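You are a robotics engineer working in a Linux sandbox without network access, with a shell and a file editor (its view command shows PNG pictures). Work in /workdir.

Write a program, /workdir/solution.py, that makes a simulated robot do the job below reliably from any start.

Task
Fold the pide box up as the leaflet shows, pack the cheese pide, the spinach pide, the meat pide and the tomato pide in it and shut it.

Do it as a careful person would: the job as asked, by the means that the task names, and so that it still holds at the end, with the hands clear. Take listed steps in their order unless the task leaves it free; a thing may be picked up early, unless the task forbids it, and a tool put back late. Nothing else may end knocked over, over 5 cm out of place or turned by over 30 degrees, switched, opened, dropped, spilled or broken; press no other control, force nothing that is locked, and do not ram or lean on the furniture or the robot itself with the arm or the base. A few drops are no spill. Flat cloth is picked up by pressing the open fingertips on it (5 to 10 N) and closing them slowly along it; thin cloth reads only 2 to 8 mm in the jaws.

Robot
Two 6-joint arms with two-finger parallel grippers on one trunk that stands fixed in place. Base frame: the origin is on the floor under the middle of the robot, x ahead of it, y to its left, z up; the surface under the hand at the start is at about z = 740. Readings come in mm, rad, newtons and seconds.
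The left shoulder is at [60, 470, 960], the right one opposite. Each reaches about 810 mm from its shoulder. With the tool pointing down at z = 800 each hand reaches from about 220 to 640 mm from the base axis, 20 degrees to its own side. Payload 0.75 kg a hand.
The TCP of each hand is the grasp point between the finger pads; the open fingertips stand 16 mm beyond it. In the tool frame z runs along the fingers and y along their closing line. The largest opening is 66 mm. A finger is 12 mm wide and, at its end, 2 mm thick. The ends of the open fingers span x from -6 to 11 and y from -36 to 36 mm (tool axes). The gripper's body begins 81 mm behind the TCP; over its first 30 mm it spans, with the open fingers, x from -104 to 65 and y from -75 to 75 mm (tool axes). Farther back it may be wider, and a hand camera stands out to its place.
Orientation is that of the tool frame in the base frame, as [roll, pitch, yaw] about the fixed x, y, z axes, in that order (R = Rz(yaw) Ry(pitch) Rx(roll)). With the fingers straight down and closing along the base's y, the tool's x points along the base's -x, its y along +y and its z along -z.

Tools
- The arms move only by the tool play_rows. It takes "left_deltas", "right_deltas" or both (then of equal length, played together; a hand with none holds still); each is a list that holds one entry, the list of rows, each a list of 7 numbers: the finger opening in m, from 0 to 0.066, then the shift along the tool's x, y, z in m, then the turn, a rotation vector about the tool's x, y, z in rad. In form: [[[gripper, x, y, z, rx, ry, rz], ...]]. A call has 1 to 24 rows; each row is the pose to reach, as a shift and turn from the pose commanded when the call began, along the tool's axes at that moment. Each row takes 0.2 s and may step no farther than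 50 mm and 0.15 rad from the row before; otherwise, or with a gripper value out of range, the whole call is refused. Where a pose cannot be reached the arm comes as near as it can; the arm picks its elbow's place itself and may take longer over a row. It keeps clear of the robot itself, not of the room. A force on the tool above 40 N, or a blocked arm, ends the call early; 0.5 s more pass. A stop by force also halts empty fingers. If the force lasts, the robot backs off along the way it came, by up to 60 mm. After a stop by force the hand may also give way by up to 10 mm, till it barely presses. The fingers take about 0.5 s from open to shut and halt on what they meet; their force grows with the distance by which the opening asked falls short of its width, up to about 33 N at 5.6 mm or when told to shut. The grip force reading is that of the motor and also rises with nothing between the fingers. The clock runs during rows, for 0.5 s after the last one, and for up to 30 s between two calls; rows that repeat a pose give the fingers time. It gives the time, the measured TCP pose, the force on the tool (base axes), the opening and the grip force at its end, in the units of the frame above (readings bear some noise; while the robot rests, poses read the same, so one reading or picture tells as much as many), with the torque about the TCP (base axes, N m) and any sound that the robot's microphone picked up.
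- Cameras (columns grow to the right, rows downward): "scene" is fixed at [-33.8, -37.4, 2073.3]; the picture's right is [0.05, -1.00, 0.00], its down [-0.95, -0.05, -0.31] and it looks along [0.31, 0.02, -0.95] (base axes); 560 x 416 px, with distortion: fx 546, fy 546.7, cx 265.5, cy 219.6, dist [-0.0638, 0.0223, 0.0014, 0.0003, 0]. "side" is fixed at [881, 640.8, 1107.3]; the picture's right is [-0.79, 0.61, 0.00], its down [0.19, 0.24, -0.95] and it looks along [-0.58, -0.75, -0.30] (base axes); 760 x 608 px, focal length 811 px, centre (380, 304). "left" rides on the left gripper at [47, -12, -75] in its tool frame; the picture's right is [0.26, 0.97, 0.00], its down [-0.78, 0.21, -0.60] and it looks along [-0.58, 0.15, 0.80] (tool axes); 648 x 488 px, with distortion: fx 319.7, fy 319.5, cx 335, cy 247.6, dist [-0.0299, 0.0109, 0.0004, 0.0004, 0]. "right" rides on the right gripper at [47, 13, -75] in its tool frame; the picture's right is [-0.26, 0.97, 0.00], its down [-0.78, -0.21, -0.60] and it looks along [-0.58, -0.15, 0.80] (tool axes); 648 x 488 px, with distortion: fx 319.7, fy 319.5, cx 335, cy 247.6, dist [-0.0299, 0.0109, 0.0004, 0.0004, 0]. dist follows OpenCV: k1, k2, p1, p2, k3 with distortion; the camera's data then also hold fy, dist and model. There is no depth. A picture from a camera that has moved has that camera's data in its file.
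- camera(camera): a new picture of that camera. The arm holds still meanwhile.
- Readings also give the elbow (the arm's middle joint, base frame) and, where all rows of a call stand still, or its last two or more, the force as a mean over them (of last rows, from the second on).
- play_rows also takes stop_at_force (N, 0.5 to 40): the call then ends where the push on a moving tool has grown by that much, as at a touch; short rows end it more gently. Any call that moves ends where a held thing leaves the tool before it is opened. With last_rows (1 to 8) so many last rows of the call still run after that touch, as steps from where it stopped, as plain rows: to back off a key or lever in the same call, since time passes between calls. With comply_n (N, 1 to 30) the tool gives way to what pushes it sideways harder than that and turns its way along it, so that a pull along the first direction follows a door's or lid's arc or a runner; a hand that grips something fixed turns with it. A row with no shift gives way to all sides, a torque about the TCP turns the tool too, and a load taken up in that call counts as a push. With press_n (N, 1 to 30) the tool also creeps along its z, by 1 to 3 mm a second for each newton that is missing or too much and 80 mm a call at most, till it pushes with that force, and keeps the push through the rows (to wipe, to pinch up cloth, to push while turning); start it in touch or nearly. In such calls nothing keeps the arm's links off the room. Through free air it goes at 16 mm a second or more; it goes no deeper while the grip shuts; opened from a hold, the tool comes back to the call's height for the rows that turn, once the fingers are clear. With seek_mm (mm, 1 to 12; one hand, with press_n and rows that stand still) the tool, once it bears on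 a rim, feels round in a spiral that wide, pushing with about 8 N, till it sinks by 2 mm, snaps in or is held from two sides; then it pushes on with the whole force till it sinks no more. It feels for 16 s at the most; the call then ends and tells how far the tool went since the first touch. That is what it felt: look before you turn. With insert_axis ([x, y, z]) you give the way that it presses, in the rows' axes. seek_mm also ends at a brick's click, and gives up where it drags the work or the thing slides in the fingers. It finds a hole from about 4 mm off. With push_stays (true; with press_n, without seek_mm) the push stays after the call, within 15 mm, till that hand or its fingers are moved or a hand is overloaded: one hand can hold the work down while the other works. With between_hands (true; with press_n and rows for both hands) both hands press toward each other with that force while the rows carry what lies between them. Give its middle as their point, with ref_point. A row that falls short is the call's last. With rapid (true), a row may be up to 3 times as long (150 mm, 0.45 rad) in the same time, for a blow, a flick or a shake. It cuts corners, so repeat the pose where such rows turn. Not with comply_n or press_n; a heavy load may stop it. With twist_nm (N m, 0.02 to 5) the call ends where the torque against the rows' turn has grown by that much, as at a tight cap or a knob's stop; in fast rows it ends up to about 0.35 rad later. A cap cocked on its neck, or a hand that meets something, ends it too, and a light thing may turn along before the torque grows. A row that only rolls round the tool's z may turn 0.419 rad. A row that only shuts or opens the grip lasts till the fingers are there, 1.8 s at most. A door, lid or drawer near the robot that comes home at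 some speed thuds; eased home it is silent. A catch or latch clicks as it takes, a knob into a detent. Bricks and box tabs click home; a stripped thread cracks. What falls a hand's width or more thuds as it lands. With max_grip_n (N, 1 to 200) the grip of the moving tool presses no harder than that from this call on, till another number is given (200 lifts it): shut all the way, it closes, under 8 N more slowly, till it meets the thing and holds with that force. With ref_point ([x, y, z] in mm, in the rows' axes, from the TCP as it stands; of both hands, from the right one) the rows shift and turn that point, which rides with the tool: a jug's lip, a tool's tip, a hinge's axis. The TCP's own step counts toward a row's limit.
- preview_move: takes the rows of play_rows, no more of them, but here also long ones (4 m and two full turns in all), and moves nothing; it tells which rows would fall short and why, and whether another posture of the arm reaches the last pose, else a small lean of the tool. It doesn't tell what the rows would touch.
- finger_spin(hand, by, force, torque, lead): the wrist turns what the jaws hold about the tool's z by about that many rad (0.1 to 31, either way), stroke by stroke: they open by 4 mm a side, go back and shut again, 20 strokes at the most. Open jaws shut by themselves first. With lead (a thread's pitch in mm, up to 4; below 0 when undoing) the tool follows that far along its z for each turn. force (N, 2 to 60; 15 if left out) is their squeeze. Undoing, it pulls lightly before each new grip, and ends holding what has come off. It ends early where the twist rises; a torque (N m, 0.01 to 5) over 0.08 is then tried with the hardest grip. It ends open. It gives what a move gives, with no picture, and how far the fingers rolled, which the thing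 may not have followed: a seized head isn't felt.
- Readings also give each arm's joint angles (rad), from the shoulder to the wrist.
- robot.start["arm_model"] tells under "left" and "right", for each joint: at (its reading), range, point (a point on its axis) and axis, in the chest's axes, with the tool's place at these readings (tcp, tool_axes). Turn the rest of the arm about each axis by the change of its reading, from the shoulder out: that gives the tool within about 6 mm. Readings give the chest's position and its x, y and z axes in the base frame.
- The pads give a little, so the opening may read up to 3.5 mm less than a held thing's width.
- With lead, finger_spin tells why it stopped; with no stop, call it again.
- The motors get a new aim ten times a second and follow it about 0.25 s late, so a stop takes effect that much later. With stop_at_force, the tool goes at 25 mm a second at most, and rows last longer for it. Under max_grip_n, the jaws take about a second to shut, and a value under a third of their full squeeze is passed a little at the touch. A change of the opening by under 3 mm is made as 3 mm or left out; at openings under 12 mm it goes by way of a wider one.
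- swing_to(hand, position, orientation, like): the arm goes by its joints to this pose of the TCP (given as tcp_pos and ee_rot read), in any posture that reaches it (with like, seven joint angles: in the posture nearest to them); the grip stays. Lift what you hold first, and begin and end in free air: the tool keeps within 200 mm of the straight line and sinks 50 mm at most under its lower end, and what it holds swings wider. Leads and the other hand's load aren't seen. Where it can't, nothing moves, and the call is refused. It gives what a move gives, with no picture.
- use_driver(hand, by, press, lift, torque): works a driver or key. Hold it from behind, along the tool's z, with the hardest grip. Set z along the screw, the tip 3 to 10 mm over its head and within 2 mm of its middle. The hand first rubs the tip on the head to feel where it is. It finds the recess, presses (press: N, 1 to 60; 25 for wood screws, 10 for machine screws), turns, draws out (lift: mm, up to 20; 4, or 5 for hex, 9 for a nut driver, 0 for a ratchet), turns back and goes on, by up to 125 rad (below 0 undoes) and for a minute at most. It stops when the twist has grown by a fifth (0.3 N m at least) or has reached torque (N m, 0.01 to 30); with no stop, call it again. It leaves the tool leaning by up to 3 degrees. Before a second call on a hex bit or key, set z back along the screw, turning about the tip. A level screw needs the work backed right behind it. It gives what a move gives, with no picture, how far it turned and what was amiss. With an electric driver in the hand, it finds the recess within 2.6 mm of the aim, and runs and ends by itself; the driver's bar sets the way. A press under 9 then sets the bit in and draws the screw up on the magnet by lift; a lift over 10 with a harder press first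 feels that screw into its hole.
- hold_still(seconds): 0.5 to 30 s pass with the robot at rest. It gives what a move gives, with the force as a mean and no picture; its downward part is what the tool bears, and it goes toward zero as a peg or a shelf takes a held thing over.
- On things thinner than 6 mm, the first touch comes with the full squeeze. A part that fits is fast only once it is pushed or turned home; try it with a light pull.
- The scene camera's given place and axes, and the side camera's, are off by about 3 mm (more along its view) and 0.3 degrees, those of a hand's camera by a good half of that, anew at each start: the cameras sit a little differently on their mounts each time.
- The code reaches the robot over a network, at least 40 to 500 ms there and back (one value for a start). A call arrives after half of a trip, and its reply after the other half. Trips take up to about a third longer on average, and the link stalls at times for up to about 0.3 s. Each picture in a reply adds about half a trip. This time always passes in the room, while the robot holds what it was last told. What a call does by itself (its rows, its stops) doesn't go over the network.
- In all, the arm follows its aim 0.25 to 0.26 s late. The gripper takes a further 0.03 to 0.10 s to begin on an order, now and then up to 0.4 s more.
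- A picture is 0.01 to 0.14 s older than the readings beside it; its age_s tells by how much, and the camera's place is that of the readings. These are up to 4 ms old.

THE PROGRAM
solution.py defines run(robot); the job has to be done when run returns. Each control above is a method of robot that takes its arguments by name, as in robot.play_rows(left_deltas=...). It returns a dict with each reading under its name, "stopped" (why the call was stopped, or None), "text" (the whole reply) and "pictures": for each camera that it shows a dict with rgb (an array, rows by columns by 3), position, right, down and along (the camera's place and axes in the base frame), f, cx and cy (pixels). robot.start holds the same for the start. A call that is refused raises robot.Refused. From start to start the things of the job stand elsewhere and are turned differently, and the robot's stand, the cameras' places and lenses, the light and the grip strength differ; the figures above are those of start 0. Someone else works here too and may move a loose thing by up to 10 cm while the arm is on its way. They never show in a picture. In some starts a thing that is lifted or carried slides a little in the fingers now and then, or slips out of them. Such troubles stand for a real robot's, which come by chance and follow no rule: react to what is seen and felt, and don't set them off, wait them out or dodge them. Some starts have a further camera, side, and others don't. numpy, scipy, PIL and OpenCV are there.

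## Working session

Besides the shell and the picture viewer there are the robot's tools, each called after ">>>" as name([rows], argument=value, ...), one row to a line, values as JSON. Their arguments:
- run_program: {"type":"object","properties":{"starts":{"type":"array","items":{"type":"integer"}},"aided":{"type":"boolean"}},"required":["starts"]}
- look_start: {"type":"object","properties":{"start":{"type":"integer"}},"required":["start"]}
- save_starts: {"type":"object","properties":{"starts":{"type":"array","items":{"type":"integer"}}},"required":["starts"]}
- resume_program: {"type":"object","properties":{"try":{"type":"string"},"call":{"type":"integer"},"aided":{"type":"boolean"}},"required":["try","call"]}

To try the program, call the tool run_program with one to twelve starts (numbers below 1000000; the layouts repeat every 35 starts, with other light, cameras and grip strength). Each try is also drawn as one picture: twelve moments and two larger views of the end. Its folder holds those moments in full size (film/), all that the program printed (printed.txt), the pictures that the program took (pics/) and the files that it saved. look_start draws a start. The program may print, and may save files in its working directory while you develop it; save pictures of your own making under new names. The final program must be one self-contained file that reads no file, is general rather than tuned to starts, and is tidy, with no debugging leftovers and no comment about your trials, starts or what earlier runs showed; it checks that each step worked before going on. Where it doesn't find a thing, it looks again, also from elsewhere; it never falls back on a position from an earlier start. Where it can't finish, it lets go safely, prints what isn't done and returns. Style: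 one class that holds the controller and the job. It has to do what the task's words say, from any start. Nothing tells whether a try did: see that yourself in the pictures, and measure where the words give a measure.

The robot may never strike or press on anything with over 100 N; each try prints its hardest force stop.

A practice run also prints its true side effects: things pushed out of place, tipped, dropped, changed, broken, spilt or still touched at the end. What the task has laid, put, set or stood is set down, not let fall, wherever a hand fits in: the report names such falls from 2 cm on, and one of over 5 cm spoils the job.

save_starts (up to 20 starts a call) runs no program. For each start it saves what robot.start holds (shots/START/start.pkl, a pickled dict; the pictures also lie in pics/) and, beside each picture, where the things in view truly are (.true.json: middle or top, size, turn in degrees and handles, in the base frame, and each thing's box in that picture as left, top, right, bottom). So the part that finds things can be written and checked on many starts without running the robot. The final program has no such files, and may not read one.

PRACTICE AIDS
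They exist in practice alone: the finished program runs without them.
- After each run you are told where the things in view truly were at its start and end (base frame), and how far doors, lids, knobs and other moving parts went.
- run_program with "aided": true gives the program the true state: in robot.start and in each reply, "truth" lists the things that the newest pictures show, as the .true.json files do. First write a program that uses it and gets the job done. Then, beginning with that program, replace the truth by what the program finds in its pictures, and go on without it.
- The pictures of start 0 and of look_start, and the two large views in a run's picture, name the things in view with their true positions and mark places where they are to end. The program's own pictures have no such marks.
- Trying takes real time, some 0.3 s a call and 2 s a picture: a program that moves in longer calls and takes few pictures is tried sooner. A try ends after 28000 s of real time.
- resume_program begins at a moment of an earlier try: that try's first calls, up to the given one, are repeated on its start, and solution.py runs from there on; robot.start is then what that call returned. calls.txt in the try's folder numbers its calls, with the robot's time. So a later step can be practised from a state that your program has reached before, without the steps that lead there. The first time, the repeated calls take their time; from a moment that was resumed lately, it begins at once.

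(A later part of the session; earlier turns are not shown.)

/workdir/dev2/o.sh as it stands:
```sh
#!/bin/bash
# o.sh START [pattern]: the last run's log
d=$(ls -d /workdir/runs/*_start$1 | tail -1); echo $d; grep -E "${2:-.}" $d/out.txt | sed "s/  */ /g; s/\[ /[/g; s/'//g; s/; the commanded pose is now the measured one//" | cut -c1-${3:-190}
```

```bash
cd /workdir/dev2; ./o.sh 17 . 160 | grep -v peek
```

```text
/workdir/runs/061_start17
[294 567s] lost command right [9.2 19.6 -12.6 -1.6 -5.7 4.2]
[295 567s] pide spinach scene 0.83 floor 752 [576. 31. -1.] in box [233.4 43.1 -2.1] err [1. 13. 2.] ([752.0, 773.0], 0)
[295 567s] grip left 35.2 15.600000000000001 10.200000000000001 562.8781958138562
[296 570s] lost command left [1.2 -10.8 16.4 1.3 -0.8 -1.3]
[297 570s] pide spinach left 0.63 floor 752 [575. 34. -1.] in box [232.5 46.1 -2.1] err [0. 16. 2.] ([752.0, 773.0], 0)
[299 572s] pide spinach left 0.52 floor 752 [574. 35. -1.] in box [231.5 47.2 -2.1] err [-1. 17. 2.] ([752.0, 773.0], 0)
[301 575s] settle left [0.7 -0.7 -1.1]
[302 576s] settle left [1.7 0.6 0.9]
[308 582s] 0 37.6 3.3 ([573.0, 17.0, 763.0], -91.0, 0)
[310 583s] 0 37.6 2.7 ([573.0, 17.0, 763.0], -91.0, 0)
[312 584s] 0 37.6 3.1 ([573.0, 17.0, 763.0], -91.0, 0)
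[314 586s] 8 37.6 2.6 ([572.0, 18.0, 767.0], -91.0, 0)
[316 587s] 16 37.6 2.7 ([573.0, 17.0, 777.0], -91.0, 0)
[318 589s] 26 37.6 2.6 ([572.0, 18.0, 784.0], -91.0, 1)
[320 590s] 36 37.6 2.9 ([574.0, 17.0, 797.0], -91.0, 1)
[322 591s] 46 37.6 2.2 ([574.0, 17.0, 808.0], -91.0, 1)
[324 593s] 56 37.6 2.7 ([574.0, 17.0, 817.0], -91.0, 1)
[326 594s] 66 37.6 2.9 ([574.0, 17.0, 828.0], -91.0, 1)
[328 596s] 76 37.6 2.6 ([573.0, 16.0, 838.0], -91.0, 0)
[330 597s] 76 37.6 2.8 ([573.0, 16.0, 839.0], -92.0, 1)
[330 597s] MARK end 330
```

```bash
cd /workdir/runs; for s in 10 34 17 2 24; do echo == $s; grep -hE '!!' 059_start$s/out.txt | sed 's/  */ /g' | cut -c1-140 | head -12; echo "lost: $(grep -h 'lost command' 059_start$s/out.txt | cut -d] -f1 | tr -d '[' | cut -d' ' -f1 | tr '\n' ' ')"; echo "BAD: $(grep -h 'BAD' 059_start$s/out.txt | sed -E 's/\[([0-9]+) [0-9]+s\] +see (.)[a-z]* BAD ([0-9]+\/[0-9]+).*/\1\2:\3/' | head -14 | tr '\n' ' ')"; done; grep -h MARK 059_start17/out.txt | sed -E 's/.*MARK //' | tr '\n' ';'
```

```text
== 10
[139 217s] !! stopped in row 5 (right hand): the held thing left the tool; the commanded pose is now the measured one []
[169 258s] !! None ['heard: click, click']
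lost: 155 
BAD: 60l:26/7 107l:12/6 237l:50/58 238s:227/109 240l:5/22 253l:98/70 268l:159/72 270l:52/45 277l:20/41 281s:368/121 308s:362/121 335s:361/122 353r:39/52 361s:363/121 
== 34
[172 274s] !! None ['heard: click, click']
lost: 333 
BAD: 240l:88/74 241s:234/78 243l:10/39 256l:97/68 271l:155/67 273l:78/58 280l:10/28 284s:358/95 312s:363/90 339s:366/93 358r:63/41 366s:365/94 385r:54/49 
== 17
[42 66s] !! stopped in row 11 (right hand): the held thing left the tool; the commanded pose is now the measured one []
[85 149s] !! stopped in row 11 (right hand): the held thing left the tool; the commanded pose is now the measured one []
[158 289s] !! None ['heard: click, click']
[306 583s] !! stopped in row 7 (left hand): the held thing left the tool; the commanded pose is now the measured one []
lost: 75 199 241 290 294 296 298 
BAD: 257l:91/20 
== 2
[157 258s] !! None ['heard: click, click']
[227 388s] !! stopped in row 4 (left hand): the force on the tool passed its limit at 40 N (the readings are from after the stop); the comma
[257 456s] !! stopped in row 8 (left hand): the force on the tool passed its limit at 47 N (the readings are from after the stop); the comma
[260 458s] !! stopped in row 3 (left hand): the force on the tool passed its limit at 47 N (the readings are from after the stop); the comma
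[262 460s] !! stopped in row 3 (left hand): the force on the tool passed its limit at 46 N (the readings are from after the stop); the comma
[264 463s] !! stopped in row 9 (left hand): the force on the tool passed its limit at 58 N (the readings are from after the stop); the comma
[285 493s] !! stopped in row 5 (left hand): the held thing left the tool; the commanded pose is now the measured one []
lost: 60 175 
BAD: 183l:44/20 240l:150/62 243l:50/11 255l:64/23 270l:64/48 272r:77/18 
== 24
[133 261s] !! stopped in row 4 (right hand): the held thing left the tool; the commanded pose is now the measured one []
[204 404s] !! stopped in row 3 (left hand): the arm was blocked; the commanded pose is now the measured one []
[207 407s] !! stopped in row 4 (left hand): the arm was blocked; the commanded pose is now the measured one []
[351 684s] !! stopped in row 4 (right hand): the held thing left the tool; the commanded pose is now the measured one []
lost: 193 198 211 308 316 342 
BAD: 56l:26/10 97l:6/0 182l:17/28 183r:0/42 187r:0/55 192l:35/17 199l:3/69 201l:33/54 210l:43/70 219l:2/52 221l:2/49 229l:11/45 241l:24/29 242s:148/124 
calibrated 12;shoved far side 30;prised far side 47;folded far side 63;shoved near side 73;prised near side 90;folded near side 106;prised front 122;raised front 132;squeezed front 147;seated 166;folded far back ear 182;folded near back ear 191;prised flap 212;raised lid 225;folded far wing 240;folded near wing 255;folded flap 266;packed cheese 293;end 315;
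```

```bash
cd /workdir/dev2; ./o.sh 17 . 400 >/dev/null; sed -n '/MARK seated/,/MARK packed cheese/p' ../runs/059_start17/out.txt | sed -E 's/  +/ /g; s/\[ /[/g; s/ rot \[[^]]*\]//; s/ (FW|WT|IW|ns|nfe|fs|ffe)-?[0-9]+//g; s/tip \[[^]]*\] moved//; s/^\[([0-9]+) [0-9]+s\]/\1/' | grep -vE "settle|CHECK|on table|at edge|squeezed|lost" | cut -c1-175
```

```text
166 MARK seated 166
170 see right ok 84/0  [-0.2 -0.5 0.1] box [347.2 -87.1 6.8] err [2.8 11.9 1.3] | true
172 has front wall right tip [19.9 -83.3 25.8] err [-0.1 -0.4 -0.2] F [-2.4 -0.3 0.1] gap 8.4
173 dragged right tip [22. -86.2 26.8] err [2. -3.1 0.8] F [-3.9 -5.5 9.6] gap 8.4
175 see left ok 89/3  [-5.4 1.7 -1. ] box [335.9 -15.3 -0.5] err [2. 13.1 0.7] | true fbe-9
177 has ear left tip [77.2 104.2 28.9] err [-3. -0.1 1.1] F [-1.3 -0.9 -0.6] gap 1.9
178 ear peak left tip [93.2 43.6 27.6] err [-5.2 -4.3 -0.3] F [-3.7 0.6 1.4] gap 1.9
179 peek left [332.3 -25.5 -0.3] fbe157 
182 see left ok 76/0  [-0.9 0.2 0.2] box [337. -16. -0.1] err [2.8 8.9 1.3] fbe88 | true fbe85
182 MARK folded far back ear 182
184 see left ok 68/8  [0.3 -1. -0.5] box [336.8 -15.4 -0.3] err [2.4 9.5 1.2] fbe89 | true nbe-9
186 has ear left tip [-80.3 104.8 27.9] err [0.1 0.5 -0.2] F [0.7 -2.1 0.7] gap 1.9
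187 ear peak left tip [-95.5 48.2 28.1] err [3.3 0.3 0.1] F [2.3 0.2 -1. ] gap 1.9
188 peek left [334.6 -24.3 -1.7] nbe156 fbe85 
191 see left ok 160/1  [-0.1 -0.9 -1.2] box [336.1 -14.9 -0.6] err [1.5 9.3 1.2] nbe86 fbe86 | true nbe85 fbe85
191 MARK folded near back ear 191
195 see right ok 86/0  [-0.2 -1.5 0.1] box [336.1 -14.3 -0.5] err [1.4 10.1 1.2] nbe86 fbe87 | true fbe85
198 holds right tip [-0.6 -1.1 4.8] err [-0.6 -1. 1. ] F [-2.8 -3.6 17.3] gap 0.0
200 see left ok 60/0  [0.7 0.9 0.6] box [336.4 -15.3 -0.5] err [1.6 8.9 1.2] nbe86 fbe86 | true fbe85
202 see left ok 57/0  [-0.5 0.3 0.3] box [336.5 -15.4 -0.6] err [1.8 8.7 1.1] nbe85 fbe86 | true
209 peak left tip [4.3 297.8 4.3] err [1.7 -0.2 -0.1] F [-3.2 3.7 20.5] gap 36.9
212 see left ok 63/0  [-0.4 -0.5 -0.5] box [335. -14.3 -0.8] err [0.1 9.5 1. ] FLAP15 nbe85 fbe86 | true FLAP17
212 MARK prised flap 212
214 before edge left tip [2.7 343.5 4.3] err [2.5 0.4 1.5] F [-1.2 -1.4 -1.2] gap 44.5
215 pinched left tip [0.1 272.5 154.1] err [0. 2.6 -1.3] F [-0.1 1.7 -1.2] gap 9.5
216 peek left [335.3 -23.6 -1.9] BW24 FLAP23 fbe85 
217 lid up left tip [3. 48.5 235.9] err [3.1 3.1 -2.7] F [-3.3 5.3 -1.5] gap 49.8
218 peek left [335.4 -23.5 -1.8] BW88 FLAP22 fbe89 
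220 peek left [335.5 -23.3 -1.8] BW89 FLAP22 fbe90 
224 see left ok 139/0  [-1.2 -0. 0.5] box [335.9 -14.6 -0.7] err [0.2 8.6 1.1] BW41 FLAP15 nbe85 fbe86 | true BW41 FLAP19 fbe85
225 see scene ok 347/0 box [338. -14.8 -0.7] err [2.1 8.3 1.3] BW41 FLAP15 nbe85 fbe86 | true BW41 FLAP19 fbe85
225 MARK raised lid 225
227 see left ok 46/0  [0.4 -0.1 -0.2] box [337.8 -15.1 -0.5] err [1.8 8. 1.5] BW41 FLAP17 nbe85 fbe86 | true BW41 fbe85
229 has wing left tip [138.1 164.2 153. ] err [2. 1.1 -4. ] F [3.9 -1.1 1. ] gap 6.8
230 peek left [336.1 -22.9 -2. ] BW61 fbe87 
232 wing 120 left tip [91. 172.4 155.1] err [0.7 -2.2 1. ] F [0.7 -2.8 1.3] gap 2.3
233 peek left [335.3 -21.8 -1.5] BW52 LID5 FLAP14 fw133 
234 wing peak left tip [92.4 195.7 140.3] err [7.1 14.5 -9.8] F [2.7 11.3 -4.3] gap 4.6
235 peek left [335.9 -23.1 -2.4] BW54 LID-10 FLAP-8 fw140 
236 wing peak left tip [92.2 195.8 141.8] err [6.7 14.8 -8.4] F [3.8 8.9 -6. ] gap 4.6
237 peek left [335.1 -22.6 -2.6] BW54 LID-10 FLAP-8 fw140 
240 see left ok 125/0  [-4.2 1.4 -1. ] box [339.1 -14.9 -1.3] err [3.8 7.2 1.3] BW39 FLAP17 nbe85 fbe86 fw83 | true BW40 nbe85 fbe85
240 MARK folded far wing 240
242 see left ok 113/10  [0.5 -0.2 0.8] box [339. -15.3 -1.4] err [3.7 6.8 1.2] BW40 LID-2 FLAP17 nbe80 fbe86 fw83 | true BW40 fbe85
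244 has wing left tip [-138.1 161.3 158. ] err [-2. -1.5 0.8] F [-2.8 0.1 -0.7] gap 4.2
245 peek left [335.5 -21.9 -2.7] BW66 fbe88 
247 wing 120 left tip [-87.6 175.2 154. ] err [2.7 0.6 -0.2] F [0.1 1. 0.7] gap 2.7
248 peek left [335.7 -22. -2.6] BW50 LID5 FLAP-2 nw133 
249 wing peak left tip [-88.5 184. 145.8] err [-3. 3. -4.6] F [-11.7 6. -2.3] gap 4.6
250 peek left [339.3 -25.7 -0.1] BW55 LID-9 FLAP-9 nw141 
251 wing peak left tip [-89.1 183.6 145.4] err [-3.5 2.9 -5.2] F [-8.8 5.5 -2. ] gap 4.6
252 peek left [341.4 -26.4 0.6] BW54 LID-9 FLAP-8 nw140 1
255 see left ok 178/6  [4.7 4.6 -0.4] box [343.4 -14.5 1.4] err [1.9 10.8 1.2] BW39 LID2 FLAP17 nbe80 nw85 fbe86 fw83 | true BW41 nbe85 fbe85
255 MARK folded near wing 255
257 see left BAD 91/20  [-0.4 1.9 0.2] box [343.6 -16.4 1.3] err [2.2 8.9 1.1] BW39 LID2 FLAP17 nbe80 nw85 fbe86 fw83 | true BW41 FLAP-3 fbe85
259 has flap left tip [-1.4 256.7 156.5] err [-1.3 -0.5 -0.5] F [-1.9 -0.6 0.4] gap 1.9
260 flap peak left tip [0.7 254.5 113.5] err [0.7 -2.7 -0.8] F [-3.6 3.8 0.7] gap 1.9
261 peek left [341.5 -25.1 0.1] BW27 FLAP110 
264 see left ok 100/0  [-1.7 2. -0.5] box [343. -16. 0.9] err [1.6 9.1 0.7] BW35 LID3 FLAP63 nbe80 nw85 fbe86 fw83 | true BW39 FLAP57 fbe85
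266 see right ok 74/0  [0.1 0.9 0.2] box [343.6 -16.7 1.1] err [2.5 8.6 1.1] BW34 LID3 FLAP64 nbe80 nw85 fbe86 fw83 | true BW39 FLAP57 fbe85
266 MARK folded flap 266
268 see scene ok 544/9 box [343.4 -16.9 1.1] err [2.4 23.2 1.1] BW36 LID2 FLAP63 nbe80 nw85 fbe86 fw83 | true FLAP57 nw83 fw83
268 pide cheese scene 0.82 floor 752 [575. 184. 4.] in box [235.5 196.3 2.9] err [-1. 12. 2.] ([752.0, 774.0], 0)
268 grip left 20.0 0.0 0.0 554.3139582006854
270 pide cheese left 0.84 floor 740 [575. 182. 3.] in box [235.5 194.3 1.9] err [-1. 10. 1.] ([752.0, 774.0], 0)
270 pide cheese left 0.81 floor 752 [574. 188. 3.] in box [234.6 200.3 1.9] err [-2. 16. 1.] ([752.0, 774.0], 0)
272 pide cheese left 0.66 floor 740 [576. 182. 4.] in box [236.5 194.3 2.9] err [0. 10. 2.] ([752.0, 774.0], 0)
272 pide cheese left 0.63 floor 752 [574. 189. 3.] in box [234.6 201.3 1.9] err [-2. 17. 1.] ([752.0, 774.0], 0)
274 pide cheese left 0.59 floor 752 [574. 189. 4.] in box [234.6 201.3 2.9] err [-2. 17. 2.] ([752.0, 774.0], 0)
276 at pide left tip [234.9 200.8 17.6] err [0.3 -0.6 1.4] F [-3. 0.8 -0.6] gap 58.1
277 has pide left tip [232.4 201.4 13. ] err [-2.2 0.1 -3.2] F [3.5 -2. -0.2] gap 40.3
277 4.4
278 lifted left tip [233.2 210.3 87. ] err [-1.1 0.3 2.3] F [0.1 -0.3 -0.9] gap 36.1
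279 peek left [341.3 -25.4 0.1] BW39 FLAP57 nw83 fbe85 fw83 
279 {'name': 'cheese pide', 'centre': [574.0, 180.0, 837.0], 'size': [124.0, 42.0, 22.0], 'yaw': -87.0, 'tilt': 0, 'foot_top_z': [826.0, 848.0]}
280 over tray left tip [29.4 3.5 75.1] err [-0.7 -0.6 2.8] F [3.3 -5.2 -0.3] gap 36.1
281 true cheese [29. -1.6 84. ] yaw 0 tilt 0 box [341. -25.4 -0. ]
283 set down left tip [29. 3.7 8.9] err [-1. -0.4 0.8] F [-1.3 0.6 -1.3] gap 36.1
284 true cheese [29. -1.6 18. ] yaw 0 tilt 0 box [341. -25.4 -0. ]
286 see left ok 133/0  [-0.1 -1.3 -0.8] box [343.5 -16.7 1.1] err [2.3 8.7 1.1] BW36 LID2 FLAP63 nbe80 nw85 fbe86 fw83 | true BW39 nbe85 fbe85 fw83
286 pide cheese left 0.79 floor 743 [372.5 -16.7 2. ] in box [29. -0.6 0.9] err [2.5 10.3 2. ] ([743.0, 765.0], 0)
287 true cheese [28.8 -1.6 14. ] yaw 0 tilt 0 box [341.2 -25.4 0.1]
291 nudged right tip [49.3 -0.7 8.5] err [-0.8 -0.2 0.6] F [-6.6 -6.1 1. ] gap 49.8
293 true cheese [74.8 -3.3 14. ] yaw -1 tilt 0 box [345.2 -25.2 0.4]
293 MARK packed cheese 293
```

```bash
cd /workdir/dev2; wc -l *.py; cat geo.py
```

```text
   199 arms.py
    84 dev.py
    22 dry.py
   273 eyes.py
   317 geo.py
   607 job.py
   613 job_v1.py
    11 mont.py
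    13 probe.py
    16 t1.py
    12 t2.py
    17 t3.py
    17 t4.py
    12 t5.py
    10 t6.py
    14 t7.py
     4 t8.py
     6 whole.py
  2247 total
import re

import cv2
import numpy as np
from scipy.ndimage import map_coordinates
from scipy.spatial.transform import Rotation

HANDS = ('left', 'right')
NEAR, FAR = -1, 1
TABLE = 740.0
CARD = 2.9
UP = np.array([0.0, 0.0, 1.0])
DOWN = np.diag([-1.0, 1.0, -1.0])


def vec(*values):
    return np.array(values, float)


def unit(v):
    return v / np.linalg.norm(v, axis=-1, keepdims=True)


def turn(vector):
    return cv2.Rodrigues(np.asarray(vector, float))[0]


def rotvec(matrix):
    return Rotation.from_matrix(matrix).as_rotvec()


def about(axis, degrees):
    return turn(np.eye(3)['xyz'.index(axis)] * np.radians(degrees))


def cos_sin(degrees):
    return np.cos(np.radians(degrees)), np.sin(np.radians(degrees))


def steps(first, last, size):
    return np.linspace(first, last, int(np.ceil(abs(last - first) / size)) + 1)[1:]


def tilted(tilt, lean=0, roll=0):
    """Tool axes with the wrist tilted toward -Y and leaned toward +X, after a roll from closing along Y."""
    return about('x', tilt) @ about('y', lean) @ about('z', roll) @ DOWN


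def aligned(closing, back):
    """Tool axes that close along one direction, with the wrist as nearly as may be in another."""
    y = unit(np.array(closing, float))
    z = -unit(back - (back @ y) * y)
    return np.c_[np.cross(y, z), y, z]


# The arms

SHOULDER = {'left': vec(60, 470, 960), 'right': vec(60, -470, 960)}
JOINT_SIGN = {'left': vec(-1, 1, 1, -1, 1, -1), 'right': vec(1, 1, 1, 1, 1, 1)}
UPPER_ARM, FOREARM, WRIST = vec(59.55, 0, 300), 300.0, 199.7
STIFFNESS = vec(170, 280, 330, 60, 150, 15)
FRICTION = vec(0.15, 0.7, 1.2, 0.18, 0.35, 0.02)
STRAIGHTEST = 0.6
LOST_COMMAND = np.diag(vec(5, 5, 5, 15, 15, 15) / 1000) ** 2
TIP = vec(4.5, 0, 15.5)
FINGER_EDGE = np.array([(-14.12, 3.27, -25), (-0.65, -0.23, 14.83), (9.51, -0.08, 14.83), (15.45, 12.98, -15)])
STAND = np.array([(-300, -620, 766), (181, 620, 841)])


def gripper_balls(opening):
    """Balls that cover the gripper, in its own axes."""
    balls = [(vec(-80, 0, -118), 36), (vec(55, 0, -85), 16), (vec(30, 0, -92), 12)]
    for k in (-1, 1):
        balls += [(vec(3.5 - depth / 9, k * (opening / 2 + 1 + depth / 5), 13 - depth), 6 + depth * 0.37)
                  for depth in range(0, 70, 10)]
        balls += [(vec(-8, k * y, -88), 28) for y in (10, max(30, opening / 2 + 20))]
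    return balls


def links(hand, q):
    """Tool position and axes, and each joint's axis and place."""
    waist = turn([0, 0, q[0]])
    upper = waist @ turn([0, q[1], 0])
    fore = upper @ turn([0, q[2], 0])
    rolled = fore @ turn([0, 0, q[3]])
    tool = rolled @ turn([0, q[4], 0]) @ turn([0, 0, q[5]])
    shoulder = SHOULDER[hand]
    elbow = shoulder + upper @ UPPER_ARM
    wrist = elbow + fore[:, 2] * FOREARM
    axes = np.array([UP, waist[:, 1], waist[:, 1], fore[:, 2], rolled[:, 1], tool[:, 2]])
    return wrist + tool[:, 2] * WRIST, tool, axes, np.array([shoulder, shoulder, elbow, wrist, wrist, wrist])


def forward(hand, q):
    return links(hand, q)[:2]


def inverse(hand, position, tool):
    """Joint angles for a tool pose; the elbow is straightened where the pose is out of reach."""
    wrist = position - tool[:, 2] * WRIST - SHOULDER[hand]
    upper, crook = np.linalg.norm(UPPER_ARM), np.arctan2(UPPER_ARM[0], UPPER_ARM[2])
    bend = np.arccos(np.clip((wrist @ wrist - upper ** 2 - FOREARM ** 2) / (2 * upper * FOREARM), -1, 1))
    waist = np.arctan2(wrist[1], wrist[0])
    lift = (np.arctan2(np.hypot(*wrist[:2]), wrist[2]) - crook
            - np.arctan2(FOREARM * np.sin(bend), upper + FOREARM * np.cos(bend)))
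    rest = (turn([0, 0, waist]) @ turn([0, lift + bend + crook, 0])).T @ tool
    return vec(waist, lift, bend + crook, np.arctan2(rest[1, 2], rest[0, 2]),
               np.arccos(np.clip(rest[2, 2], -1, 1)), np.arctan2(rest[2, 1], -rest[2, 0]))


def jacobian(hand, q):
    position, _, axes, places = links(hand, q)
    return np.vstack([np.cross(axes, position - places).T / 1000, axes.T])


def nudged(hand, q, position, tool):
    """The joint angles near q that give a pose near q's."""
    now, axes = forward(hand, q)
    miss = np.r_[(position - now) / 200, rotvec(tool @ axes.T)]
    slope = jacobian(hand, q) * vec(5, 5, 5, 1, 1, 1)[:, None]
    return q + np.linalg.solve(slope.T @ slope + 0.01 * np.eye(6), slope.T @ miss)


def slack(hand, q):
    """How far each joint sags, and how far it trails its command through friction."""
    _, tool, axes, (shoulder, _, elbow, wrist, *_) = links(hand, q)
    weights = ((0.2 * shoulder + 0.8 * elbow, 7.85), ((elbow + wrist) / 2, 8.83), (wrist + tool[:, 2] * 80, 8.83))
    torque = sum(np.cross(place - shoulder, -weight * UP) @ axes[1] for place, weight in weights) / 1000
    return vec(0, 2.17 * torque - 9, 0.5, 0, 1, 0) / 1000, vec(2.8, 6.9 + 1.71 * abs(torque), 7.8, 2.5, 4.7, 2.5) / 1000


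# The blank. Its frame: origin under the middle of the base, X away from the robot, Y toward the lid.

def named(side, part):
    return ('near ' if side == NEAR else 'far ') + part


def cut_blank():
    """Each panel's parent, a point on its crease, the crease's axis, and its outline when flat."""
    def whole(*half):
        return list(half) + [(-x, y) for x, y in reversed(half)]

    panels = {
        'base': (None, (0, 0), (0, 0), whole((111.5, -86.5), (111.5, 86.7))),
        'front wall': ('base', (0, -86.5), (-1, 0), whole((113.6, -134.4), (113.6, -86.5))),
        'wall top': ('front wall', (0, -134.4), (-1, 0), whole((110, -141.2), (110, -134.4))),
        'inner wall': ('wall top', (0, -141.2), (-1, 0), whole((106, -187), (109.3, -141.2))),
        'back wall': ('base', (0, 86.7), (1, 0), whole((110.3, 86.7), (110.3, 134.7))),
        'lid': ('back wall', (0, 134.7), (1, 0), whole((107, 134.7), (108.5, 297.7))),
        'flap': ('lid', (0, 297.7), (1, 0), whole((103.7, 297.7), (92.3, 337.5))),
    }
    for side in (NEAR, FAR):
        wall = named(side, 'side')
        for part, parent, point, axis, outline in (
                ('side', 'base', (111.5, 0), (0, -side), [(111.5, -83.1), (159.6, -83.1), (159.6, 83.1), (111.5, 83.1)]),
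                ('front ear', wall, (0, -83.1), (-1, 0),
                 [(115, -142.6), (146.3, -142.6), (157.7, -121.7), (157.7, -83.1), (115, -83.1)]),
                ('back ear', wall, (0, 83.3), (1, 0),
                 [(113.3, 83.3), (157.3, 83.3), (157.3, 116.7), (147, 137.3), (113.3, 137.3)]),
                ('wing', 'lid', (107, 0), (0, -side),
                 [(107, 140.7), (115, 142.7), (123.3, 148.3), (132.3, 158.3), (139.7, 170), (146, 184.3),
                  (146.3, 276.3), (107, 290.7)])):
            panels[named(side, part)] = (parent, (side * point[0], point[1]), axis,
                                         [(side * x, y) for x, y in outline[::side]])
    return {name: (parent, vec(*point, CARD / 2), vec(*axis, 0), np.array(outline, float))
            for name, (parent, point, axis, outline) in panels.items()}


PANELS = cut_blank()
CREASES = list(PANELS)[1:]


def placed(panel, folds):
    """Shift and turn that take a panel from the flat blank to where these fold angles put it."""
    parent, point, axis, _ = PANELS[panel]
    if parent is None:
        return np.zeros(3), np.eye(3)
    shift, axes = placed(parent, folds)
    fold = turn(np.radians(folds.get(panel, 0)) * axis)
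    return shift + axes @ (point - fold @ point), axes @ fold


def spot(panel, folds, x, y, above=0.0):
    """Where a point of a panel's middle plane is, or a point above its inner face."""
    shift, axes = placed(panel, folds)
    return shift + axes @ vec(x, y, CARD / 2 + above)


def extent(panel):
    """For a panel whose crease runs along X: the crease's Y, the way the panel points, and its free edge's Y."""
    crease, outline = PANELS[panel][1][1], PANELS['inner wall' if panel == 'wall top' else panel][3]
    way = int(np.sign(crease))
    return crease, way, way * np.max(way * outline[:, 1])


def hemmed(wall, hem):
    """Fold angles of the front wall and of the two creases over which its inner wall rolls."""
    top = np.interp(hem, (0, 110, 145, 180), (0, 9, 20, 63))
    return {'front wall': wall, 'wall top': top, 'inner wall': hem - top}


def bent(panel, angle):
    """Fold angles when a panel is lifted by its edge to this angle with the table."""
    if panel == 'flap':
        return {'back wall': max(0, angle - 18), panel: min(angle, 18)}
    wall = max(0, 0.85 * (angle - 15))
    return hemmed(wall, angle - wall) if panel == 'inner wall' else {panel: angle}


def sprung(peak):
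    """The angle to which a crease springs back after it has been folded so far."""
    return 0.57 * (peak - 11)


def along_outline(outline, spacing, margin):
    """Points along the sides of a chain of corners, and the direction of the side at each."""
    points, directions = [], []
    for a, b in zip(outline, outline[1:]):
        length = np.linalg.norm(b - a)
        for distance in np.arange(margin, length - margin, spacing):
            points.append(a + (b - a) * distance / length)
            directions.append((b - a) / length)
    return np.array(points), np.array(directions)


def rim_samples():
    """Points round every panel: panel number, place on the flat blank and outward direction."""
    found = []
    for number, (name, (_, _, _, outline)) in enumerate(PANELS.items()):
        points, directions = along_outline(np.vstack([outline, outline[:1]]), 4, 2.5)
        for (x, y), (dx, dy) in zip(points, directions):
            on_tab = name == 'inner wall' and dx > 0.9 and 40 < abs(x) < 83
            if not on_tab:
                found.append((number, x, y, CARD / 2, dy, -dx, 0))
    found = np.array(found)
    return found[:, 0].astype(int), found[:, 1:4], found[:, 4:]


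RIM_PANEL, RIM_POINT, RIM_OUTWARD = rim_samples()


# The cameras. A view is a camera's axes (right, down, along) and its place.

TINTS = np.arange(-0.3, 0.42, 0.01)
CARD_OVER_TABLE = 0.29


def project(picture, view, points):
    local = (points - view[1]) @ view[0]
    x, y = (local[..., i] / np.maximum(local[..., 2], 1) for i in (0, 1))
    k1, k2, p1, p2, _ = picture.get('dist', np.zeros(5))
    r2 = np.minimum(x * x + y * y, 4)
    scale = 1 + k1 * r2 + k2 * r2 * r2
    x, y = x * scale + 2 * p1 * x * y + p2 * (r2 + 2 * x * x), y * scale + p1 * (r2 + 2 * y * y) + 2 * p2 * x * y
    return np.stack([picture['f'] * x + picture['cx'], picture.get('fy', picture['f']) * y + picture['cy']], -1)


def rays(picture, view, pixels):
    lens = np.array([[picture['f'], 0, picture['cx']], [0, picture.get('fy', picture['f']), picture['cy']], [0, 0, 1]])
    flat = cv2.undistortPoints(np.reshape(pixels, (-1, 1, 2)).astype(float), lens,
                               vec(*picture.get('dist', np.zeros(5)))).reshape(-1, 2)
    return np.c_[flat, np.ones(len(flat))] @ view[0].T


def at_height(picture, view, pixels, z):
    direction = rays(picture, view, pixels)
    return view[1] + direction * ((z - view[1][2]) / np.minimum(direction[:, 2], -1e-3))[:, None]


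def told_view(picture):
    left, _, right = np.linalg.svd(np.array([picture['right'], picture['down'], picture['along']], float).T)
    return left @ right, vec(*picture['position'])


def sample(image, pixels, outside=0.0):
    return map_coordinates(image, [pixels[..., 1], pixels[..., 0]], order=1, cval=outside)


def peak_of(response, offsets):
    """For each row of responses, the offset of its strongest peak, and that peak's height."""
    top, best = response.max(1), response.argmax(1)
    near = np.abs(np.arange(response.shape[1]) - best[:, None]) < 5
    weight = np.clip(response - 0.6 * top[:, None], 0, None) * near
    return weight @ offsets / (weight.sum(1) + 1e-9), top


# What is estimated: errors of the joint readings (lasting, and of the present posture), of the cameras' mounts,
# the blank's place and turn, and its fold angles.

OFFSET = {'left': slice(0, 6), 'right': slice(6, 12)}
DRIFT = {'left': slice(12, 18), 'right': slice(18, 24)}
MOUNT = {'left': slice(24, 30), 'right': slice(30, 36), 'scene': slice(36, 42)}
BOX = slice(42, 45)
FOLD = {name: 45 + i for i, name in enumerate(CREASES)}
STATES = 45 + len(CREASES)
DRIFT_SIZE = vec(1, 2, 2, 2, 3, 2) / 1000


# The pides in the order of packing, each with the hues between which its filling's colour sets in and fades out.
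# A hue is the direction, in degrees, of (log red/green, log green/blue).

FILLINGS = {'cheese': (60, 68, 82, 88), 'spinach': (74, 86, 125, 140), 'meat': (22, 30, 42, 49), 'tomato': (-40, -20, 26, 36)}
CRUST_HUE = 55
TABLE_COLOUR = vec(-0.1, 0.06)
FILLING_SIZE, PIDE_SIZE = vec(104, 23, 16), vec(124, 42, 22)
BOARD = 752.0


# The job. Places of the blank are x, y and turn in degrees.

BOARD_NEAREST = 465
WORK_PLACE = {FAR: vec(308, -90, 3), NEAR: vec(345, -80, 4.5)}
REAR_WORK_PLACE = vec(332, -15, 0)
PARKED = {'left': (vec(270, 440, 1020), DOWN, 66), 'right': (vec(270, -400, 980), DOWN, 66)}
SIGN = {'left': -1, 'right': 1}
REACH = 568
SURVEY = ((290, 0, 190, 15, 15, -20), (330, 30, 130, 30, 0, -60), (270, 0, 110, 5, 25, 15), (350, -10, 100, 35, -10, -30))
```

```bash
cd /workdir/dev2; cat arms.py
```

```text
from geo import *


class Arms:
    def start_arms(self):
        self.command = {hand: self.read_pose(hand) for hand in HANDS}
        self.aim = {hand: self.joints(hand) for hand in HANDS}
        self.asked = {hand: self.opening(hand) for hand in HANDS}
        self.load, self.trend, self.rubbing = ({hand: np.zeros(6) for hand in HANDS} for _ in range(3))
        self.clicked = False
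        self.trim = {hand: np.zeros(12) for hand in HANDS}
        self.trim_doubt = {hand: np.diag((vec(6, 6, 6, 10, 10, 5, 1, 5, 4, 2, 2, 1, 1, 3, 2, 1, 1, 1) / 1000) ** 2)
                           for hand in HANDS}

    def read_pose(self, hand):
        return vec(*self.reply[hand + '_tcp_pos']), Rotation.from_euler('xyz', self.reply[hand + '_ee_rot']).as_matrix()

    def joints(self, hand):
        q = np.array(self.reply[hand + '_joint angles'])[[0, 1, 3, 4, 5, 6]] * JOINT_SIGN[hand]
        return (q + nudged(hand, q, *self.read_pose(hand))) / 2

    def opening(self, hand):
        return self.reply[hand + '_finger_gap']

    def pose(self, hand):
        return forward(hand, self.joints(hand) + self.error(hand))

    def goal(self, hand):
        return forward(hand, self.aim[hand] + self.error(hand))

    def force(self, hand):
        """The force on the fingers in the box's frame, with the joints' friction taken out."""
        slope = jacobian(hand, self.joints(hand))
        torques = slope.T @ np.r_[self.reply[hand + '_wrist_force'], self.reply[hand + '_torque']] + FRICTION * self.rubbing[hand]
        weight = 1 / (0.4 * FRICTION + 0.1)
        return np.linalg.lstsq(slope[:3].T * weight[:, None], torques * weight, rcond=None)[0] @ self.box_frame()[1]

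    def fingertip(self, hand, finger=0):
        """Where a fingertip, or the middle between the two, is in the box's frame."""
        (position, tool), (origin, axes) = self.pose(hand), self.box_frame()
        return (position + tool @ (TIP + vec(0, finger * self.opening(hand) / 2, 0)) - origin) @ axes

    def waypoint(self, tip, tool, opening, finger=0, push=(0, 0, 0)):
        """The pose, opening and load that put a fingertip, or the middle between the two, at a point of the box's frame."""
        origin, axes = self.box_frame()
        tool, force = axes @ tool, axes @ vec(*push)
        arm = tool @ (TIP + vec(0, finger * opening / 2, 0))
        return origin + axes @ vec(*tip) - arm, tool, opening, np.r_[force, np.cross(arm, force) / 1000]

    def line(self, hand, waypoints, pace=35, spin=7):
        """A path of straight pieces, with at most pace mm and spin degrees to a row."""
        path, last = [], (*self.goal(hand), self.asked[hand], self.load[hand])
        for waypoint in waypoints:
            shift, swing = waypoint[0] - last[0], rotvec(last[1].T @ waypoint[1])
            size = max(np.linalg.norm(shift) / pace, np.degrees(np.linalg.norm(swing)) / spin,
                       np.linalg.norm(waypoint[3] - last[3]) / 6, 0.5)
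            for t in steps(0, 1, 1 / size):
                q = inverse(hand, last[0] + t * shift, last[1] @ turn(t * swing)) - self.error(hand)
                path.append((q, last[2] + t * (waypoint[2] - last[2]), last[3] + t * (waypoint[3] - last[3])))
            last = waypoint
        return path

    def arc(self, hand, waypoint):
        """A path through free air that is straight in the joints."""
        first, last = self.aim[hand], inverse(hand, *waypoint[:2]) - self.error(hand)
        size = max(np.linalg.norm(waypoint[0] - self.goal(hand)[0]) / 40, np.abs(last - first).max() / 0.125, 0.5)
        return [(first + t * (last - first), waypoint[2], np.zeros(6)) for t in steps(0, 1, 1 / size)]

    def commands(self, hand, path):
        """The poses to command for a path, allowing for sag, friction and load."""
        poses, self.trend[hand] = [], np.zeros(6)
        for q, opening, load in path:
            give = jacobian(hand, q).T @ load / STIFFNESS
            step = np.clip((q - self.aim[hand]) / 0.0015, -1, 1)
            if step.any() or not self.trend[hand].any():
                self.trend[hand] = step + (1 - np.abs(step)) * np.clip(give / 0.008, -1, 1)
            self.aim[hand], self.asked[hand], self.load[hand] = q, opening, load
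            sag, band = slack(hand, q)
            q = q + give - sag - self.trim[hand][:6] + (band + self.trim[hand][6:]) * self.trend[hand]
            self.check(hand, q, opening)  #dev
            q[2] = max(q[2], STRAIGHTEST)
            poses.append((*forward(hand, q), opening))
        return poses

    def play(self, paths, free=False, rest=0, carrying=False, **options):
        """Plays the hands' paths together; free ones touch nothing. False if the robot broke off.

        The robot also stops when card passes out from between the jaws; that matters only when carrying."""
        length = max(map(len, paths.values())) + rest
        poses = {hand: self.commands(hand, path + path[-1:] * (length - len(path))) for hand, path in paths.items()}
        before = {hand: self.joints(hand) for hand in paths}
        rows, restarts = [{hand: poses[hand][i] for hand in paths} for i in range(length)], 0
        while rows:
            rows = self.within_limits(rows)
            count = -(-len(rows) // -(-len(rows) // 24))
            stopped = self.send(rows[:count], options)
            if stopped and 'left the tool' in stopped and not carrying and restarts < 5:
                count, restarts = int(re.search(r'\d+|$', stopped)[0] or count) - 1, restarts + 1
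            elif stopped:
                for hand in paths:
                    self.aim[hand], self.load[hand] = self.joints(hand), np.zeros(6)
                return False
            rows = rows[count:]
        for hand in paths:
            moved = np.abs(self.joints(hand) - before[hand])
            kept = self.rubbing[hand] * (self.rubbing[hand] * self.trend[hand] > 0)
            self.rubbing[hand] = np.where(moved > 0.002, self.trend[hand], kept)
            self.log_move(hand, moved, free)  #dev
            if free:
                self.learn(hand, moved)
        return True

    def within_limits(self, targets):
        """Rows that lead through these poses in steps that the robot accepts."""
        rows, last = [], self.command
        for target in targets:
            moves = {hand: (pose[0] - last[hand][0], rotvec(last[hand][1].T @ pose[1])) for hand, pose in target.items()}
            size = max(max(np.linalg.norm(shift) / 49, np.linalg.norm(swing) / 0.147, 0.5) for shift, swing in moves.values())
            rows += [{hand: (last[hand][0] + t * shift, last[hand][1] @ turn(t * swing), target[hand][2])
                      for hand, (shift, swing) in moves.items()} for t in steps(0, 1, 1 / size)]
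            last = target
        return rows

    def send(self, rows, options):
        """One call of play_rows. Gives the reason if it ended early."""
        deltas = {}
        for hand in rows[0]:
            position, tool = self.command[hand]
            deltas[hand + '_deltas'] = [[[float(np.clip(row[hand][2], 0, 66)) / 1000, *(row[hand][0] - position) @ tool / 1000,
                                          *rotvec(tool.T @ row[hand][1])] for row in rows]]
            self.command[hand] = rows[-1][hand][:2]
            spread = np.eye(18)
            spread[:3, 3:6] = np.cross(np.eye(3), self.command[hand][0] - position).T / 1000
            self.trim_doubt[hand] = spread @ self.trim_doubt[hand] @ spread.T
        self.hear(self.robot.play_rows(**deltas, **options))
        stopped = self.reply['stopped']
        if stopped or 'out of reach' in self.reply['text']:
            for hand in HANDS if stopped else rows[0]:
                self.command[hand] = self.read_pose(hand)
                self.trim_doubt[hand][:6, :6] += LOST_COMMAND / 25
            for hand in set(HANDS) - set(rows[0]):
                if stopped and self.load[hand].any():
                    self.play({hand: [(self.aim[hand], self.asked[hand], self.load[hand])]})
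            return stopped or 'out of reach'

    def hear(self, reply):
        self.reply = reply
        self.clicked = self.clicked or 'click' in reply['text']
        self.log_call()  #dev

    def learn(self, hand, moved):
        """Corrects the record of the commanded pose, and the sag and friction, from where a free move ended."""
        q, doubt = self.joints(hand), self.trim_doubt[hand]
        miss = q - self.aim[hand]
        doubt[6:12, 6:12] += np.diag(vec(0.5, 2, 2, 0.5, 1, 0.5) / 1000) ** 2 * min(1, moved[:3].max() / 0.3)
        slope = np.c_[np.linalg.pinv(jacobian(hand, q), 0.01), np.eye(6), -np.diag(self.trend[hand])]
        sliding = (moved > 0.004) & (np.abs(self.trend[hand]) > 0.99)
        noise = np.diag(np.where(sliding, vec(1.5, 1.5, 2, 3, 2.5, 3), vec(4, 15, 10, 5, 6, 5)) / 1000) ** 2
        idle = vec(0, 0, 0, 1, 0, -np.cos(q[4])) * 0.004 / (np.sin(q[4]) ** 2 + 0.02)
        noise += np.outer(idle, idle)
        if miss @ np.linalg.solve(slope @ doubt @ slope.T + noise, miss) > 30:
            doubt[:6, :6] += LOST_COMMAND
            self.note('   lost command', hand, miss * 1000)  #dev
        gain = doubt @ slope.T @ np.linalg.inv(slope @ doubt @ slope.T + noise)
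        change, (position, tool) = gain @ miss, self.command[hand]
        self.trim_doubt[hand] = doubt - gain @ slope @ doubt
        self.command[hand] = position + change[:3] * 1000, turn(change[3:6]) @ tool
        self.trim[hand] = self.trim[hand] + change[6:]

    def move(self, hand, waypoints, pace=35, spin=7, **options):
        return self.play({hand: self.line(hand, waypoints, pace, spin)}, **options)

    def wait(self, seconds):
        self.hear(self.robot.hold_still(seconds=seconds))

    def fly(self, hand, waypoint):
        return self.play({hand: self.arc(hand, waypoint)}, free=True)

    def settle(self, hand, waypoint, pace=15):
        """Goes to a waypoint through free air, and once more if the hand is not quite there."""
        self.move(hand, [waypoint], pace, free=True)
        for _ in range(2):
            self.note('      settle', hand, self.pose(hand)[0] - waypoint[0])  #dev
            if np.linalg.norm(self.pose(hand)[0] - waypoint[0]) < 1.3:
                break
            self.aim[hand] = self.joints(hand)
            self.move(hand, [waypoint], free=True)

    def withdrawal(self, hand, height, opening=None):
        """A path that takes the load off a hand and then raises it."""
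        position, tool = self.goal(hand)
        if self.load[hand].any():
            position = self.pose(hand)[0]
        rises = [(rise, self.asked[hand]) for rise in (0, min(12, height), min(24, height))]
        return self.line(hand, [(position + rise * UP, tool, opening, np.zeros(6))
                                for rise, opening in rises + [(height, self.asked[hand] if opening is None else opening)]])

    def lift(self, hand, height, opening=None):
        self.play({hand: self.withdrawal(hand, height, opening)}, free=height > 30)
```

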